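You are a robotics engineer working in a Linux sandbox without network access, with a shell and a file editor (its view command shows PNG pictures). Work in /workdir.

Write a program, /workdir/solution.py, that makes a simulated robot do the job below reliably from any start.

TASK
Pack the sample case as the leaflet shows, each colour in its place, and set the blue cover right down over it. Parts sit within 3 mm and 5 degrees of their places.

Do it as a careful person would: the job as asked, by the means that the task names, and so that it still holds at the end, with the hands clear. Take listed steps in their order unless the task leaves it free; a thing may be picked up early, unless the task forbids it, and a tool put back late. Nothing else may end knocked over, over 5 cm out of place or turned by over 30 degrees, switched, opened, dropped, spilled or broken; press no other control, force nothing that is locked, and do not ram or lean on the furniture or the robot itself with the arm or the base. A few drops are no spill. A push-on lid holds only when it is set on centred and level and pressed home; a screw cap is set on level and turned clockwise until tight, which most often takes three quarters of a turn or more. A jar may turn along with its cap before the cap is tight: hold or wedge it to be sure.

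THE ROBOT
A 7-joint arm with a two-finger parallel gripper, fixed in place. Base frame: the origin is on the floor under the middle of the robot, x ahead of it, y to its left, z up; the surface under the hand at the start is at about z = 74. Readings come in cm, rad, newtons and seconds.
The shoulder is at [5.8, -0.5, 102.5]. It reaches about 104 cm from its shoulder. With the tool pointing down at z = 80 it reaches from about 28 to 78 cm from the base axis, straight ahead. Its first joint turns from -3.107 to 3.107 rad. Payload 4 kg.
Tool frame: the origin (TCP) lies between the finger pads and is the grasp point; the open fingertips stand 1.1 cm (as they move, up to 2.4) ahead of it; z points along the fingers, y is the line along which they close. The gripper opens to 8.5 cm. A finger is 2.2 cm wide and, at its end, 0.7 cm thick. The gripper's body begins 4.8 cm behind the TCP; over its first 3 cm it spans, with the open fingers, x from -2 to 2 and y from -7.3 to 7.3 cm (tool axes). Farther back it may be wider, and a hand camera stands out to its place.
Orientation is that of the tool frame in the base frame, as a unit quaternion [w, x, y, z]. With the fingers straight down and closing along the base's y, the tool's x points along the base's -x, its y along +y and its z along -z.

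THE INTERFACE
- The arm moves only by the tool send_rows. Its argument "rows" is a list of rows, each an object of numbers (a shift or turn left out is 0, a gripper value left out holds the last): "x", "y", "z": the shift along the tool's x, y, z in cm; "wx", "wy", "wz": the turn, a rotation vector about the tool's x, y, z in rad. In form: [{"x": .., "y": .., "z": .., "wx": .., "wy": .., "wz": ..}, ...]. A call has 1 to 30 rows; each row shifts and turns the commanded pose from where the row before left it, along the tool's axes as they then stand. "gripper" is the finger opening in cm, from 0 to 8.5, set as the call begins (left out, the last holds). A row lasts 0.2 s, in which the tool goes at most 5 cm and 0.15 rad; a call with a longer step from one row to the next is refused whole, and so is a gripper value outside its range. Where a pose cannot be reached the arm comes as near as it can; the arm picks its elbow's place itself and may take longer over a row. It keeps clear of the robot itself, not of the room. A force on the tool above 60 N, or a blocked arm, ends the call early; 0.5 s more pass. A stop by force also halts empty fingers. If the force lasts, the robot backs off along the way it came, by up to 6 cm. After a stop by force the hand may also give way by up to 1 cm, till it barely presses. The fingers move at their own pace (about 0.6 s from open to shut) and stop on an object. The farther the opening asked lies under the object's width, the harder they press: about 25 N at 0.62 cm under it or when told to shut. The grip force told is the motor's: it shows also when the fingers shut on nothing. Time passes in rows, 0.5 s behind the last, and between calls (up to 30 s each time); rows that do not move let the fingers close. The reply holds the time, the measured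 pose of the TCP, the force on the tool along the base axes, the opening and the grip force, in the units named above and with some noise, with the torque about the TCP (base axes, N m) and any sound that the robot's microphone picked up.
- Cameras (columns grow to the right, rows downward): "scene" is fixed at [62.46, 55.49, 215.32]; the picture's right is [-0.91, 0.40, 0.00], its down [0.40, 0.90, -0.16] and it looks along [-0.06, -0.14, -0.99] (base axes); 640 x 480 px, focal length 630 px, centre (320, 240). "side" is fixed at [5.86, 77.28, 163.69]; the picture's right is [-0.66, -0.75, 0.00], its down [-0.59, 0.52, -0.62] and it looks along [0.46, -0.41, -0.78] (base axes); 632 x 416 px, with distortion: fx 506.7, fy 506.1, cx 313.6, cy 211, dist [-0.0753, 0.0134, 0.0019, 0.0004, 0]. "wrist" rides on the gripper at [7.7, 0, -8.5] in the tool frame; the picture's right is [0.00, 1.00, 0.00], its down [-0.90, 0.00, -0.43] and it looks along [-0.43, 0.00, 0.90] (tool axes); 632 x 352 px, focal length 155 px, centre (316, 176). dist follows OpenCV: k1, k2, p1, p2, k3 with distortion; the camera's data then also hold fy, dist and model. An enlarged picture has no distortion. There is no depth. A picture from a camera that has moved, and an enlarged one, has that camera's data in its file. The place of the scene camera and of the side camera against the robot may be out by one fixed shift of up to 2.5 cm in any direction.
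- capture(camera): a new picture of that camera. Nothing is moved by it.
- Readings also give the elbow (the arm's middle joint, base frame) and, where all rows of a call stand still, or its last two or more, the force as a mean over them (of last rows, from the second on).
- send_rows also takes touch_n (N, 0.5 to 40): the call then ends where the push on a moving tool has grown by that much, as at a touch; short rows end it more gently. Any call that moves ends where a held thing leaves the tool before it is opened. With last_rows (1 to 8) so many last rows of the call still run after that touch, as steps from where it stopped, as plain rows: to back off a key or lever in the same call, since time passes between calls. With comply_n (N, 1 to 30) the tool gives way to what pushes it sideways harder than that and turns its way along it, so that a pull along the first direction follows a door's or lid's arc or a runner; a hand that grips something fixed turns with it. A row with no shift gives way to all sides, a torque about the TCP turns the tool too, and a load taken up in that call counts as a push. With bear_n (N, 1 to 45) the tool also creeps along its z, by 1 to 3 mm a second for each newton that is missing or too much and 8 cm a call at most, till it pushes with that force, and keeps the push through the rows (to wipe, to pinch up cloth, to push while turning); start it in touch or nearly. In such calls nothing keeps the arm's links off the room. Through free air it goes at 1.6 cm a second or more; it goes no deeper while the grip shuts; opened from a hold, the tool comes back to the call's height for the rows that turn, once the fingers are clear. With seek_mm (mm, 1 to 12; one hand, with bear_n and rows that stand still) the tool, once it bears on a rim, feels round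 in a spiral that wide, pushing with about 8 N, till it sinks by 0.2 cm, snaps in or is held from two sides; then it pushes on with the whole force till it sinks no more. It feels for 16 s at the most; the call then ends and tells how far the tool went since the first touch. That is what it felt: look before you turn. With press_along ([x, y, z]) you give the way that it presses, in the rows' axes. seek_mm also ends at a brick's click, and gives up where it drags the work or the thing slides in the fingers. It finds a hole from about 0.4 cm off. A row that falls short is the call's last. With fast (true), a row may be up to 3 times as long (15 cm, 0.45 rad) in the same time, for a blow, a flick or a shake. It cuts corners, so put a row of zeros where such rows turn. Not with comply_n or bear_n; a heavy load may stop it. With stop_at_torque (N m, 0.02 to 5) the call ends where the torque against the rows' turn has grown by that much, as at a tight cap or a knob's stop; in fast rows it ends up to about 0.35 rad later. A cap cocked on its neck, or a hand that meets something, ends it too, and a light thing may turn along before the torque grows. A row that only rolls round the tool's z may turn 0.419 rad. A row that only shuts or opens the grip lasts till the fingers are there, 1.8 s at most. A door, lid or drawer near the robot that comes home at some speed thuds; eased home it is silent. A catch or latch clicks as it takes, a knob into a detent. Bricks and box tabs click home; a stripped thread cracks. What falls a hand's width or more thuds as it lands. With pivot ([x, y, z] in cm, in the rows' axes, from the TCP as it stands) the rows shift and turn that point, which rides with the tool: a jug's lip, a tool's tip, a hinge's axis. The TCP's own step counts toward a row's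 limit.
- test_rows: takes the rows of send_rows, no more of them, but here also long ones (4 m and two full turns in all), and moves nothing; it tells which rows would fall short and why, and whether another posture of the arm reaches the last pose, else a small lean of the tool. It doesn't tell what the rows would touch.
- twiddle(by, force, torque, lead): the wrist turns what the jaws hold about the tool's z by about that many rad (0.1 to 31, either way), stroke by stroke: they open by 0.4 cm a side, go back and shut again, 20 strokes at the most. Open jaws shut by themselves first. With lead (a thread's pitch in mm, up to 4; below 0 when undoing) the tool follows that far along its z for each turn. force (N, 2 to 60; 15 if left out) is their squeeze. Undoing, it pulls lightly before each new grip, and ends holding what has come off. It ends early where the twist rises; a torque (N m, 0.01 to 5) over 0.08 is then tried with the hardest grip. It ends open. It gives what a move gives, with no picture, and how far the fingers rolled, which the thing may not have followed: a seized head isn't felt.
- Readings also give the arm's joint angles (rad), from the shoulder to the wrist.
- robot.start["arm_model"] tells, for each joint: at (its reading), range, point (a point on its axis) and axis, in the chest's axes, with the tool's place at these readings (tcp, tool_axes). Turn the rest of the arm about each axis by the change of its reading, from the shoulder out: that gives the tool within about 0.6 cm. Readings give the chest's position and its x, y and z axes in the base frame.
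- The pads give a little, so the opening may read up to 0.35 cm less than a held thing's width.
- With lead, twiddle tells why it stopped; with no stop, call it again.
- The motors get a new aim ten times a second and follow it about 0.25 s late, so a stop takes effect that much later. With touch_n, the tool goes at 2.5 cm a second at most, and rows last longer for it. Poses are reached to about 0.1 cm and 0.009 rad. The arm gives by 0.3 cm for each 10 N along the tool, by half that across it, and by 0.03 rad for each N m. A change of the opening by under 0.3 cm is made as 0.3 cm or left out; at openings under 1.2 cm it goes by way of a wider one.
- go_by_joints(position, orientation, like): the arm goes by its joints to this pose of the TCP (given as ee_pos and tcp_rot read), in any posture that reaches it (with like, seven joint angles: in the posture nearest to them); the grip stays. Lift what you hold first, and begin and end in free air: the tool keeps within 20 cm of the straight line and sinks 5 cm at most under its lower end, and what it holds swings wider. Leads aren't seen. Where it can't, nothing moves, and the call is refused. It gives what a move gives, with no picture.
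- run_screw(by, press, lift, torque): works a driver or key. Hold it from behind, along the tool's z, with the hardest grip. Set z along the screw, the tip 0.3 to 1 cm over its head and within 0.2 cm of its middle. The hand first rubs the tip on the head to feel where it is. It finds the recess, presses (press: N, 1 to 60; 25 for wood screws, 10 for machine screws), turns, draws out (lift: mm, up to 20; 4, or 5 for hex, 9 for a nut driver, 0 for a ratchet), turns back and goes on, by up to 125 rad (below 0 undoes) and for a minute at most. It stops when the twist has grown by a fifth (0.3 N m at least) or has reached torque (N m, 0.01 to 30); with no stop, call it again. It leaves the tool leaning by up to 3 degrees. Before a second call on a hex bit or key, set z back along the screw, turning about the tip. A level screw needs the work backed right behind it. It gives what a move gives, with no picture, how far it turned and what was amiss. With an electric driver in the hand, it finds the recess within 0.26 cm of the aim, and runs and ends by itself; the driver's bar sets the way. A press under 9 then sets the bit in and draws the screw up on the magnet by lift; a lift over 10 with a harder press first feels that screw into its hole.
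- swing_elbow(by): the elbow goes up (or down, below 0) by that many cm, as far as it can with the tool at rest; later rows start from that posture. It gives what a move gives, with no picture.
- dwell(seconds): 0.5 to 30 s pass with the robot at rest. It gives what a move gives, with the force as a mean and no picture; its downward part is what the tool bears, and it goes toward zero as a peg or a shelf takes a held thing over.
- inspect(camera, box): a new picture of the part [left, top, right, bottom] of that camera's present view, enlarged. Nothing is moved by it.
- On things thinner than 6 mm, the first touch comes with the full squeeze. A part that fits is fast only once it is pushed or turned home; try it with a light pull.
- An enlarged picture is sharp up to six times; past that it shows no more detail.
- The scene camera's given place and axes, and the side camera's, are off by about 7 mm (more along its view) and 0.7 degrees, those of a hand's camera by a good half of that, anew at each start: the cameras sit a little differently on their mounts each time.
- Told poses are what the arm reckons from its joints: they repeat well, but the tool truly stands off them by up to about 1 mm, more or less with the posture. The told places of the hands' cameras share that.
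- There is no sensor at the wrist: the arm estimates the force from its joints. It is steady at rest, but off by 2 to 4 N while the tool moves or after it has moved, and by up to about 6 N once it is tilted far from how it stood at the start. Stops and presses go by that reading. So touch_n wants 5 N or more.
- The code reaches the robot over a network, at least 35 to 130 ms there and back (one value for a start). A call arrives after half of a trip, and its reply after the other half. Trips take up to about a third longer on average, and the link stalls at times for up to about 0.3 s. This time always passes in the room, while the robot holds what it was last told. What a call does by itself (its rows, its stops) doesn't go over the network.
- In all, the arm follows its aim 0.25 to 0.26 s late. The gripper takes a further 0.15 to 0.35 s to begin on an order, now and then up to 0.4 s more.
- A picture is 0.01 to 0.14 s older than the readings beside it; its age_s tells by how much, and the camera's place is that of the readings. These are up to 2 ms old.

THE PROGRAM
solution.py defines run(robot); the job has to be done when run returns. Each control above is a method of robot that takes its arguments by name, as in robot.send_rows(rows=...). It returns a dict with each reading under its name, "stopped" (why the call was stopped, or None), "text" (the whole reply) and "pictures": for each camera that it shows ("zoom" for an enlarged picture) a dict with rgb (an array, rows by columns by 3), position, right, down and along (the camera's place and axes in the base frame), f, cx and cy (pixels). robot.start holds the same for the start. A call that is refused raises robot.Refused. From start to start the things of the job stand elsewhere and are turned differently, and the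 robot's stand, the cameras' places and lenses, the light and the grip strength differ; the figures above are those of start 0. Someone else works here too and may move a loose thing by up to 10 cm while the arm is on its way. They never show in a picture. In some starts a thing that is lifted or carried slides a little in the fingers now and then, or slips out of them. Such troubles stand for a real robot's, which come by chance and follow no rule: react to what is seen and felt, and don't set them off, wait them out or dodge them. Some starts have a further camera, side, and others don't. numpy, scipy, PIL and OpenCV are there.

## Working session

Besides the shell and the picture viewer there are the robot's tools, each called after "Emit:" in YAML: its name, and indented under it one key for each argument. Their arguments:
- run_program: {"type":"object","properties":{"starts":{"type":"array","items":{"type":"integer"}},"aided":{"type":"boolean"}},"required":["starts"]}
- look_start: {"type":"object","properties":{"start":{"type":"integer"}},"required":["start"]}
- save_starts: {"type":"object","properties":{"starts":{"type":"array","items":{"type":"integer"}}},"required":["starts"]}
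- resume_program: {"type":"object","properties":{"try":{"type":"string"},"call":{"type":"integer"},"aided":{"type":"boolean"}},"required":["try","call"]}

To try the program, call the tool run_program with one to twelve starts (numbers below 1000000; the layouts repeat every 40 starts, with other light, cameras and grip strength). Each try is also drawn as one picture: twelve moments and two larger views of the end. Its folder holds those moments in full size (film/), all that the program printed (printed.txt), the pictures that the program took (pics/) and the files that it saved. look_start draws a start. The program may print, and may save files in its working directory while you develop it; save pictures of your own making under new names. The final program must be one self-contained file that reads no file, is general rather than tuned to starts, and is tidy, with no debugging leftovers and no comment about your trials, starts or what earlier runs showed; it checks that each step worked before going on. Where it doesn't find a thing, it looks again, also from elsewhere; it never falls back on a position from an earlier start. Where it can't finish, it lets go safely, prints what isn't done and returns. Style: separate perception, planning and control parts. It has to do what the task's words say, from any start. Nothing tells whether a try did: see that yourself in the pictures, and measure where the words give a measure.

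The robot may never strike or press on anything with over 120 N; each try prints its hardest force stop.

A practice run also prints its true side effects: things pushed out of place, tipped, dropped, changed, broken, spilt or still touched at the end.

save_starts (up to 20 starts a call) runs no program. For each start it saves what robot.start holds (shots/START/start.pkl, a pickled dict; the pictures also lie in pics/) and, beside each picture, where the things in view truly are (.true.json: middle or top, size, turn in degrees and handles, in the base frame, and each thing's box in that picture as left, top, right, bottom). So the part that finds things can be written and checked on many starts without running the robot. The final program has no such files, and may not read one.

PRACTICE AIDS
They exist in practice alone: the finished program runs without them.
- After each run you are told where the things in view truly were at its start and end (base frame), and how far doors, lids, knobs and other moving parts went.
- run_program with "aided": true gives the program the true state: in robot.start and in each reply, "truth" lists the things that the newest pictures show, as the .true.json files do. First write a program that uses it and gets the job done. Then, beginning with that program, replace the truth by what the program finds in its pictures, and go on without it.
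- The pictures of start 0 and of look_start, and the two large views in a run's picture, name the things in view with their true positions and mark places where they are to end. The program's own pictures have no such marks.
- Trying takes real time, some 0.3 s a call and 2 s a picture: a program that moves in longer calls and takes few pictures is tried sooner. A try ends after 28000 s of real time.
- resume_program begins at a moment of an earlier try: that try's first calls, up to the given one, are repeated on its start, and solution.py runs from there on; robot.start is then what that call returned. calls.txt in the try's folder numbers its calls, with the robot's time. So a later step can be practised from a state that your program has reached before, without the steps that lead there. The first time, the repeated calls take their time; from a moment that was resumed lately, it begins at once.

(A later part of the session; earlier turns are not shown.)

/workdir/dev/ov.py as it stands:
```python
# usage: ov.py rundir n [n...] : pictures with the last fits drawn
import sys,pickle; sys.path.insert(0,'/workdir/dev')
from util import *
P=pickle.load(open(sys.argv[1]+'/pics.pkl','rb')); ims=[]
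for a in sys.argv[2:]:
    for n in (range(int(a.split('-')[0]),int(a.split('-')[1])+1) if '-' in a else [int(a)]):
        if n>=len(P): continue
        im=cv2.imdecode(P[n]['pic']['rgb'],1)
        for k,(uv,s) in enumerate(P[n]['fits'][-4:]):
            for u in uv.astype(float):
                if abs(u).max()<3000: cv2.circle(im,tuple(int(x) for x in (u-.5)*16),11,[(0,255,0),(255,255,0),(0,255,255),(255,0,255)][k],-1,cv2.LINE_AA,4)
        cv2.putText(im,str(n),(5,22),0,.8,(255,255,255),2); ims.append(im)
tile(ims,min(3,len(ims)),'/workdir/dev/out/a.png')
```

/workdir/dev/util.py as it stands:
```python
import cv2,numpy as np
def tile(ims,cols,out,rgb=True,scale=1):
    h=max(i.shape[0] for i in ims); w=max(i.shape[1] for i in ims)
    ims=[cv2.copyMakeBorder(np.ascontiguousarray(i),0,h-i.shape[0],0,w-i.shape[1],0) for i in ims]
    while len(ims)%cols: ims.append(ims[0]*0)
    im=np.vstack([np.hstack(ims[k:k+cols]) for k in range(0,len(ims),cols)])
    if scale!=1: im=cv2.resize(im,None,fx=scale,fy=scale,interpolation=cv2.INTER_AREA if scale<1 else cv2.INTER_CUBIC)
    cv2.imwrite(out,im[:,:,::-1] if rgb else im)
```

```bash
cd /workdir && sed -n '/READ_LEAFLET/,/Traceback/p' runs/011_start0/trace.txt; python3 dev/ov.py runs/011_start0 13-21
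```

```text
READ_LEAFLET
    #32 t70.3 rows 18  at [ 60.09  17.4  103.51] err [-0.008  0.074 -0.063  0.004  0.001  0.001] F [ 1.4 -0.8  1.1] w 8.52 
  picture 10 zoom 2.6
  picture 11 zoom 3.8
  picture 12 zoom 6.0
  leaflet True [('red bobbin', 2), ('orange bobbin', 4), ('yellow bobbin', 1), ('green bobbin', 3), ('blue bobbin', 0), ('purple bobbin', 5), ('teal card', 2), ('brown card', 0), ('pink card', 3), ('cream card', 1), ('red reel', 1), ('green reel', 0)]
PLAN blue bobbin cost 0.25 (array([ 0., -0.,  0.]), array([0., 0., 4.])) 0.3s
TAKE blue bobbin
    #36 t72.3 rows 1 {'gripper': 4.6} at [ 60.15  17.38 103.49] err [ 0.003  0.053 -0.064  0.003  0.001  0.001] F [ 1.4 -0.8  1.1] w 4.61 
    #38 t75.8 rows 14  at [29.53 37.24 85.41] err [-0.12  -0.013 -0.006 -0.004 -0.001  0.005] F [ 0.7  1.2 -0.1] w 4.61 
  picture 13 zoom 2.2
  confirm red bobbin sup 0.97 view 0.77 col 0.99 [ 0.006 -0.001 -0.002  0.     0.    -0.012] truth-err [-0.138  0.005  0.068] tilt 0
  confirm blue bobbin sup 0.83 view 1.00 col 1.00 [-0.022  0.053 -0.004  0.     0.     0.028] truth-err [-0.099 -0.058  0.072] tilt 0
    #40 t76.7 rows 1  at [29.65 37.26 85.51] err [-0.047  0.023  0.075  0.001 -0.002 -0.003] F [-0.3  1.1  1.5] w 4.61 
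    #41 t78.7 rows 7 {'touch_n': 12} at [29.68 37.2  82.22] err [-0.017 -0.037  0.007  0.001 -0.002 -0.005] F [-0.7  1.   0.9] w 4.61 
    #42 t81.5 rows 11 {'touch_n': 10} at [29.65 37.24 79.17] err [-0.047  0.003  0.037  0.     0.    -0.003] F [-0.2  2.5  0.6] w 4.61 
    #43 t83.4 rows 1 {'gripper': 0.0} at [29.62 37.22 79.15] err [-0.077 -0.017  0.017  0.     0.    -0.003] F [-0.6  2.4  0.4] w 2.57 
  picture 14 zoom 5.5
  in_hand blue bobbin sup 1.00 view 0.76 col 0.94 [ 0.096 -0.004  0.001 -0.002 -0.003  0.   ] truth-err [-0.17  -0.112  0.054] tilt 0 0.0s
    #45 t86.1 rows 10  at [29.76 37.29 89.94] err [ 0.033  0.053  0.082  0.002  0.001 -0.003] F [ 0.1  0.9 -2.2] w 2.57 
INSERT
    #47 t88.0 rows 6  at [43.28 34.08 89.79] err [ 0.06   0.028 -0.063  0.002 -0.006 -0.002] F [-1.1 -1.2  2.2] w 2.57 
  picture 15 zoom 1.8
  in_hand blue bobbin sup 0.82 view 0.76 col 0.85 [-0.01  -0.001  0.     0.001  0.    -0.   ] truth-err [-0.151 -0.055  0.032] tilt 0 0.0s
  confirm case sup 0.97 view 0.86 col 0.92 [-0.028 -0.028 -0.012  0.    -0.    -0.001] truth-err [-0.06  -0.056  0.065] tilt 0
    #50 t89.2 rows 2  at [43.23 34.1  89.82] err [ 0.04   0.068 -0.034  0.004  0.     0.002] F [-0.6  0.6  0. ] w 2.57 
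    #51 t93.0 rows 16 {'touch_n': 12} at [43.13 34.04 82.12] err [-0.06   0.008 -0.123  0.004  0.     0.   ] F [-1.2 -1.2  2.2] w 2.57 
  picture 16 zoom 3.6
  in_hand blue bobbin sup 0.87 view 0.76 col 0.92 [-0.003 -0.     0.002 -0.001  0.001  0.   ] truth-err [-0.182 -0.039  0.025] tilt 0 0.0s
    #53 t93.9 rows 1  at [43.13 34.07 82.11] err [-0.039  0.029 -0.032 -0.001  0.004  0.003] F [-0.9 -2.4  0.5] w 2.57 
    #54 t96.4 rows 21 {'touch_n': 8} at [43.1  34.06 81.59] err [-0.069  0.019  1.548 -0.001  0.004  0.003] F [0.1 2.2 1.9] w 2.57 stopped in row 9: the force on the tool changed by as much as was aske
    #55 t97.4 rows 2  at [43.13 34.11 82.2 ] err [-0.039  0.069 -0.042 -0.001  0.004  0.003] F [0.3 1.5 1.6] w 2.57 
  picture 17 zoom 3.6
  in_hand blue bobbin sup 0.87 view 0.76 col 0.90 [-0.007 -0.003  0.002 -0.001  0.001  0.   ] truth-err [-0.163 -0.038  0.029] tilt 0 0.0s
    #57 t98.3 rows 1  at [43.18 34.05 82.11] err [ 0.022  0.002 -0.028  0.     0.004  0.001] F [-0.9  1.9  1.5] w 2.57 
    #58 t101.1 rows 21 {'touch_n': 8} at [43.14 34.04 81.58] err [-0.018 -0.008  1.542  0.003  0.007  0.002] F [0.2 0.4 0.6] w 2.57 stopped in row 11: the force on the tool changed by as much as was ask
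    #59 t102.1 rows 2  at [43.11 34.07 82.21] err [-0.048  0.022 -0.028 -0.001 -0.003  0.001] F [ 1.  -0.8  0.6] w 2.57 
  picture 18 zoom 3.6
  in_hand blue bobbin sup 0.93 view 0.76 col 0.91 [-0.012  0.001  0.002  0.001  0.002  0.   ] truth-err [-0.124 -0.009  0.058] tilt 0 0.0s
    #61 t103.0 rows 1  at [43.07 34.1  82.12] err [-0.074  0.024 -0.023 -0.001 -0.004  0.001] F [-0.6 -0.5  1.1] w 2.57 
    #62 t105.7 rows 21 {'touch_n': 8} at [43.11 34.1  81.59] err [-0.034  0.024  1.547 -0.001 -0.004  0.001] F [-0.8 -1.4 -0.3] w 2.57 stopped in row 10: the force on the tool changed by as much as was ask
    #63 t106.7 rows 2  at [43.09 34.09 82.3 ] err [-0.054  0.014  0.057 -0.001 -0.004  0.001] F [-1.2  2.1 -0.9] w 2.57 
  picture 19 zoom 3.6
  in_hand blue bobbin sup 0.91 view 0.76 col 0.89 [-0.012 -0.004  0.002 -0.001  0.002 -0.   ] truth-err [-0.085 -0.081  0.007] tilt 0 0.0s
    #65 t107.6 rows 1  at [43.14 34.09 82.14] err [-0.031  0.037  0.007  0.001 -0.005  0.002] F [-1.1 -0.2 -1. ] w 2.57 
    #66 t110.2 rows 22 {'touch_n': 8} at [43.13 34.03 81.55] err [-0.041 -0.023  1.517  0.001 -0.005  0.002] F [0.6 0.8 1.7] w 2.57 stopped in row 10: the force on the tool changed by as much as was ask
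    #67 t111.2 rows 2  at [43.15 34.07 82.27] err [-0.021  0.017  0.037  0.001 -0.005  0.002] F [0.  0.7 0.1] w 2.57 
TROUBLE the blue bobbin would not go in
Traceback (most recent call last):
```

View /workdir/dev/out/a.png

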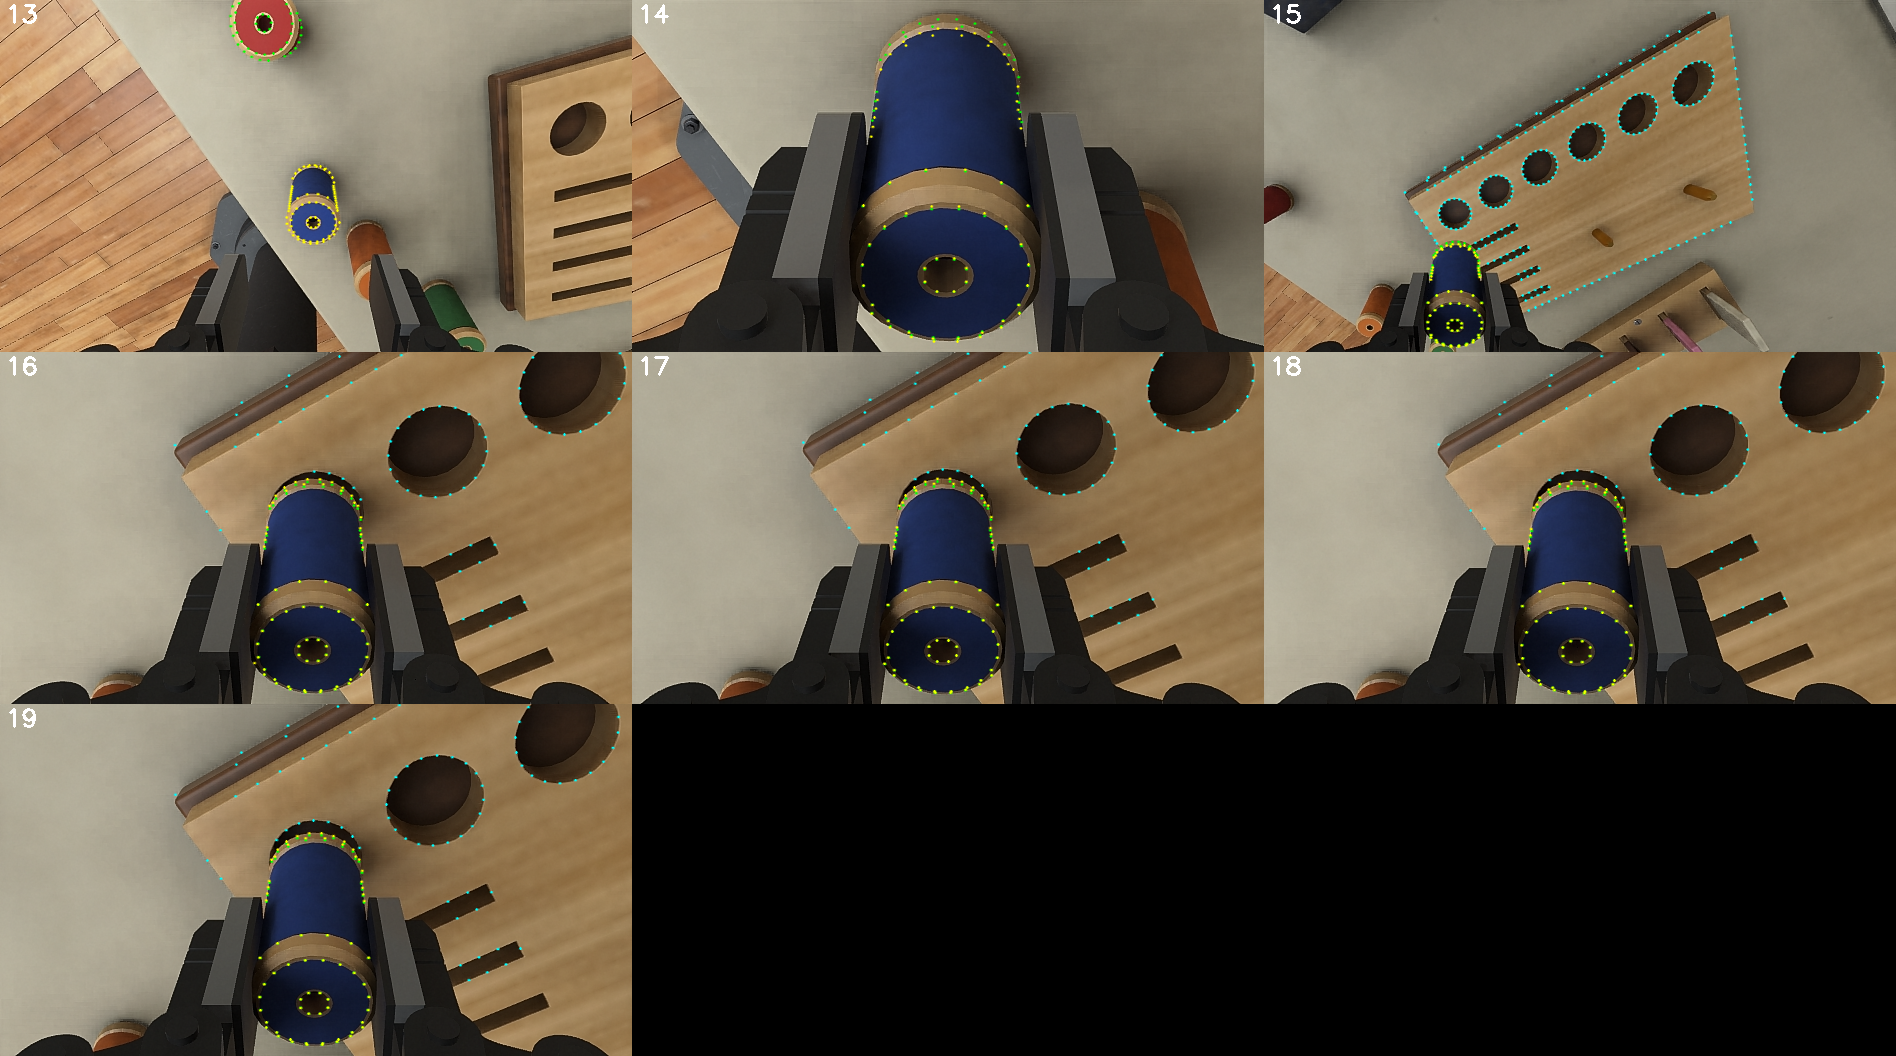

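```bash
cd /workdir && sed -n '48,60p' runs/011_start0/calls.txt | cut -c1-200; cat > dev/x1.py <<'EOF'
import numpy as np
from scipy.spatial.transform import Rotation as R
def run(robot):
    r=robot.start
    w,x,y,z=r['tcp_rot']; A=R.from_quat([x,y,z,w]).as_matrix(); home=np.array(r['ee_pos'])
    print('home',home,A.round(2).tolist())
    def goto(p,**k):
        nonlocal r
        for i in range(2):
            d=A.T@(p-np.array(r['ee_pos'])); r=robot.send_rows(rows=[dict(x=d[0]*.8,y=d[1]*.8,z=d[2]*.8),{}])
    for dx,dy,f in [(0,0,8),(-.1,0,8),(-.2,0,8),(.1,0,8),(0,.1,8),(0,-.1,8),(-.1,-.1,8),(-.1,.1,8),(0,0,15),(0,0,25)]:
        goto(home+(dx,dy,0)); p0=np.array(r['ee_pos'])
        r=robot.send_rows(rows=[dict(z=.1)]*21,touch_n=f)
        print((dx,dy,f),(p0-home).round(2),(np.array(r['ee_pos'])-home).round(2),r['wrist_force'],r['ft_torque'],r['text'][:300] if (dx,dy,f)==(0,0,8) else '')
        r=robot.send_rows(rows=[dict(z=(r['ee_pos'][2]-home[2])/3)]*3)
EOF
cp dev/x1.py solution.py
```

```text
48 88.1 s inspect
49 88.2 s test_rows
50 89.2 s send_rows
51 93.0 s send_rows
52 93.1 s inspect
53 93.9 s send_rows
54 96.4 s send_rows
55 97.4 s send_rows
56 97.5 s inspect
57 98.3 s send_rows
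58 101.1 s send_rows
59 102.1 s send_rows
60 102.2 s inspect
```

Emit:
resume_program:
  try: "011_start0"
  call: 53

```text
start 0: the program ran to its end; ended at 158 s after 40 calls; force stops 0; side effects: case silk blue is still touched; picture: runs/012_start0/film.png
truly, at the start (base frame, cm): sample case middle [51.3, 27.2, 76.5], turned -14.0 degrees; blue silk bobbin middle [29.8, 37.3, 76.6], turned 95.0 degrees; yellow silk bobbin middle [30.0, 51.8, 76.6], turned 44.0 degrees; red silk bobbin middle [32.4, 45.5, 76.6], turned 70.0 degrees; green silk bobbin middle [33.4, 25.5, 76.6], turned -158.0 degrees; orange silk bobbin middle [31.0, 32.3, 76.6], turned -165.0 degrees; purple silk bobbin middle [60.3, 44.0, 76.6], turned 76.0 degrees; pink wool card middle [50.8, 8.5, 77.3], turned -90.0 degrees; teal wool card middle [41.8, 8.5, 77.3], turned -90.0 degrees; cream wool card middle [55.3, 8.5, 77.3], turned -90.0 degrees; brown wool card middle [46.3, 8.5, 77.3], turned -90.0 degrees; green braid reel middle [32.1, 5.7, 75.0], turned -143.0 degrees; red braid reel middle [52.3, -7.2, 75.0], turned -79.0 degrees; case cover middle [54.9, 61.4, 78.6], turned -102.0 degrees
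truly, at the end (base frame, cm): sample case middle [51.3, 27.2, 76.5], turned -14.0 degrees; blue silk bobbin middle [43.2, 34.1, 79.3], turned 79.0 degrees; yellow silk bobbin middle [30.0, 51.8, 76.6], turned 44.0 degrees; red silk bobbin middle [32.4, 45.5, 76.6], turned 70.0 degrees; green silk bobbin middle [33.4, 25.5, 76.6], turned -158.0 degrees; orange silk bobbin middle [31.0, 32.3, 76.6], turned -165.0 degrees; purple silk bobbin middle [60.3, 44.0, 76.6], turned 76.0 degrees; pink wool card middle [50.8, 8.5, 77.3], turned -90.0 degrees; teal wool card middle [41.8, 8.5, 77.3], turned -90.0 degrees; cream wool card middle [55.3, 8.5, 77.3], turned -90.0 degrees; brown wool card middle [46.3, 8.5, 77.3], turned -90.0 degrees; green braid reel middle [32.1, 5.7, 75.0], turned -143.0 degrees; red braid reel middle [52.3, -7.2, 75.0], turned -79.0 degrees; case cover middle [54.9, 61.4, 78.6], turned -102.0 degrees; leaflet middle [83.9, 24.5, 87.3], turned -80.0 degrees
home [43.2  34.11 82.11] [[0.7, 0.72, -0.0], [0.72, -0.7, -0.0], [-0.0, -0.0, -1.0]]
(0, 0, 8) [0.   0.01 0.  ] [ 0.   -0.04 -0.58] [-1.5, 0.5, 0.5] [0.18, -0.15, -0.04] time: 98.5
ee_pos: [43.2, 34.07, 81.53]
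tcp_rot: [0.0, 0.921, 0.39, -0.002]
wrist_force: [-1.5, 0.5, 0.5]
ft_torque: [0.18, -0.15, -0.04]
width: 2.57
gripper_force: 24.9
joint angles: [1.162, 0.808, 0.71, 1.628, -0.621, 0.948, 0.576]
elbow: [18.8, 27.91, 131.2]
joints allow a turn about the tool's z
(-0.1, 0, 8) [-0.1  -0.03 -0.01] [ 0.    0.   -1.82] [-2.3, -1.6, 7.1] [0.23, -0.05, -0.1] 
(-0.2, 0, 8) [-0.18 -0.01 -0.1 ] [-0.1   0.   -0.52] [-0.3, 0.2, 0.3] [0.07, -0.11, -0.04] 
(0.1, 0, 8) [0.12 0.01 0.05] [ 0.11  0.02 -0.47] [-0.7, -0.5, -0.3] [0.16, 0.02, -0.17] 
(0, 0.1, 8) [0.   0.06 0.  ] [ 0.05  0.04 -0.46] [-0.7, 0.5, 1.5] [-0.03, 0.03, 0.04] 
(0, -0.1, 8) [ 0.02 -0.11 -0.03] [ 0.02 -0.06 -0.56] [-2.6, 1.2, 2.7] [-0.13, -0.21, 0.01] 
(-0.1, -0.1, 8) [-0.16 -0.15 -0.01] [-0.08 -0.11 -1.8 ] [-2.8, 0.6, 6.3] [-0.21, -0.15, -0.03] 
(-0.1, 0.1, 8) [-0.12  0.1   0.01] [-0.04  0.11 -0.39] [0.4, 0.3, 1.0] [0.12, 0.03, 0.02] 
(0, 0, 15) [0.03 0.03 0.04] [-0.02 -0.07 -0.54] [0.5, -0.1, -1.1] [0.34, 0.12, 0.04] 
(0, 0, 25) [ 0.01  0.01 -0.04] [-0.01 -0.06 -1.79] [-0.6, -1.0, 5.0] [0.28, 0.16, 0.14]
```

```bash
cd /workdir && cat > dev/x1.py <<'EOF'
import numpy as np
from scipy.spatial.transform import Rotation as R
def run(robot):
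    r=robot.start
    w,x,y,z=r['tcp_rot']; A=R.from_quat([x,y,z,w]).as_matrix(); home=np.array(r['ee_pos'])
    def goto(p,**k):
        nonlocal r
        for i in range(2):
            d=A.T@(p-np.array(r['ee_pos'])); r=robot.send_rows(rows=[dict(x=d[0]*.8,y=d[1]*.8,z=d[2]*.8),{}])
    for dx,dy,mm,f in [(0,0,2,8),(.1,0,2,8),(-.2,0,2,8),(0,.1,2,10),(0,-.25,3,10),(.2,.1,4,10),(-.1,-.05,2,8)]:
        goto(home+(dx,dy,-.1)); p0=np.array(r['ee_pos']); t0=r['time']
        r=robot.send_rows(rows=[{}]*3,bear_n=f,seek_mm=mm)
        print((dx,dy,mm,f),(p0-home).round(2),(np.array(r['ee_pos'])-home).round(2),r['wrist_force'],round(r['time']-t0,1),r['stopped'],r['text'].split('\n')[9:] if dx==dy==0 else '')
        r=robot.send_rows(rows=[dict(z=(r['ee_pos'][2]-home[2]-.3)/3)]*3)
EOF
cp dev/x1.py solution.py
```

```text
(no output)
```

Emit:
resume_program:
  try: "011_start0"
  call: 53

```text
start 0: the program ran to its end; ended at 168 s after 28 calls; force stops 0; side effects: case silk blue is still touched; picture: runs/013_start0/film.png
truly, at the start (base frame, cm): sample case middle [51.3, 27.2, 76.5], turned -14.0 degrees; blue silk bobbin middle [29.8, 37.3, 76.6], turned 95.0 degrees; yellow silk bobbin middle [30.0, 51.8, 76.6], turned 44.0 degrees; red silk bobbin middle [32.4, 45.5, 76.6], turned 70.0 degrees; green silk bobbin middle [33.4, 25.5, 76.6], turned -158.0 degrees; orange silk bobbin middle [31.0, 32.3, 76.6], turned -165.0 degrees; purple silk bobbin middle [60.3, 44.0, 76.6], turned 76.0 degrees; pink wool card middle [50.8, 8.5, 77.3], turned -90.0 degrees; teal wool card middle [41.8, 8.5, 77.3], turned -90.0 degrees; cream wool card middle [55.3, 8.5, 77.3], turned -90.0 degrees; brown wool card middle [46.3, 8.5, 77.3],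 turned -90.0 degrees; green braid reel middle [32.1, 5.7, 75.0], turned -143.0 degrees; red braid reel middle [52.3, -7.2, 75.0], turned -79.0 degrees; case cover middle [54.9, 61.4, 78.6], turned -102.0 degrees
truly, at the end (base frame, cm): sample case middle [50.8, 27.4, 76.5], turned -13.0 degrees; blue silk bobbin middle [42.7, 34.2, 80.1], turned 80.0 degrees; yellow silk bobbin middle [30.0, 51.8, 76.6], turned 44.0 degrees; red silk bobbin middle [32.4, 45.5, 76.6], turned 70.0 degrees; green silk bobbin middle [33.4, 25.5, 76.6], turned -158.0 degrees; orange silk bobbin middle [31.0, 32.3, 76.6], turned -165.0 degrees; purple silk bobbin middle [60.3, 44.0, 76.6], turned 76.0 degrees; pink wool card middle [50.8, 8.5, 77.3], turned -90.0 degrees; teal wool card middle [41.8, 8.5, 77.3], turned -90.0 degrees; cream wool card middle [55.3, 8.5, 77.3], turned -90.0 degrees; brown wool card middle [46.3, 8.5, 77.3], turned -90.0 degrees; green braid reel middle [32.1, 5.7, 75.0], turned -143.0 degrees; red braid reel middle [52.3, -7.2, 75.0], turned -79.0 degrees; case cover middle [54.9, 61.4, 78.6], turned -102.0 degrees; leaflet middle [83.9, 24.5, 87.3], turned -80.0 degrees
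(0, 0, 2, 8) [ 0.02  0.   -0.12] [-0.02 -0.01 -1.82] [-1.5, 0.9, 0.9] 2.9 stopped in row 3: it sank and bears again, or is held from two sides; the commanded pose is now the measured one ['elbow: [19.3, 28.31, 130.72]', "joints allow a turn about the tool's z of: [4.014, -3.84]", 'the tool went since the first touch: [-0.01, 0.0, -1.26]', 'chest position: [-0.01, -0.01, 102.48]', 'chest axes: [[1.0, 0.0, 0.0], [0.0, 1.0, 0.0], [0.0, 0.0, 1.0]]', 'stopped in row 3: it sank and bears again, or is held from two sides; the commanded pose is now the measured one']
(0.1, 0, 2, 8) [ 0.06 -0.01 -0.01] [-0.07 -0.13 -1.81] [-1.3, 0.5, 0.7] 4.9 stopped in row 3: it sank and bears again, or is held from two sides; the commanded pose is now the measured one 
(-0.2, 0, 2, 8) [-0.21  0.07 -0.11] [-0.18 -0.11 -1.8 ] [-0.5, 1.0, 1.7] 4.7 stopped in row 3: it sank and bears again, or is held from two sides; the commanded pose is now the measured one 
(0, 0.1, 2, 10) [ 0.02  0.06 -0.02] [-0.39 -0.07 -1.85] [-1.1, -0.8, 1.5] 6.5 stopped in row 3: it sank and bears again, or is held from two sides; the commanded pose is now the measured one 
(0, -0.25, 3, 10) [ 0.01 -0.25 -0.05] [-0.51 -0.19 -1.88] [1.0, 1.6, 1.8] 7.1 stopped in row 3: it sank and bears again, or is held from two sides; the commanded pose is now the measured one 
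(0.2, 0.1, 4, 10) [ 0.12  0.06 -0.05] [ 0.13  0.08 -0.53] [-2.0, -0.4, 8.0] 17.3 None 
(-0.1, -0.05, 2, 8) [-0.15  0.01 -0.08] [-0.62  0.05 -1.96] [0.8, 0.6, 1.4] 8.1 stopped in row 3: it sank and bears again, or is held from two sides; the commanded pose is now the measured one
```

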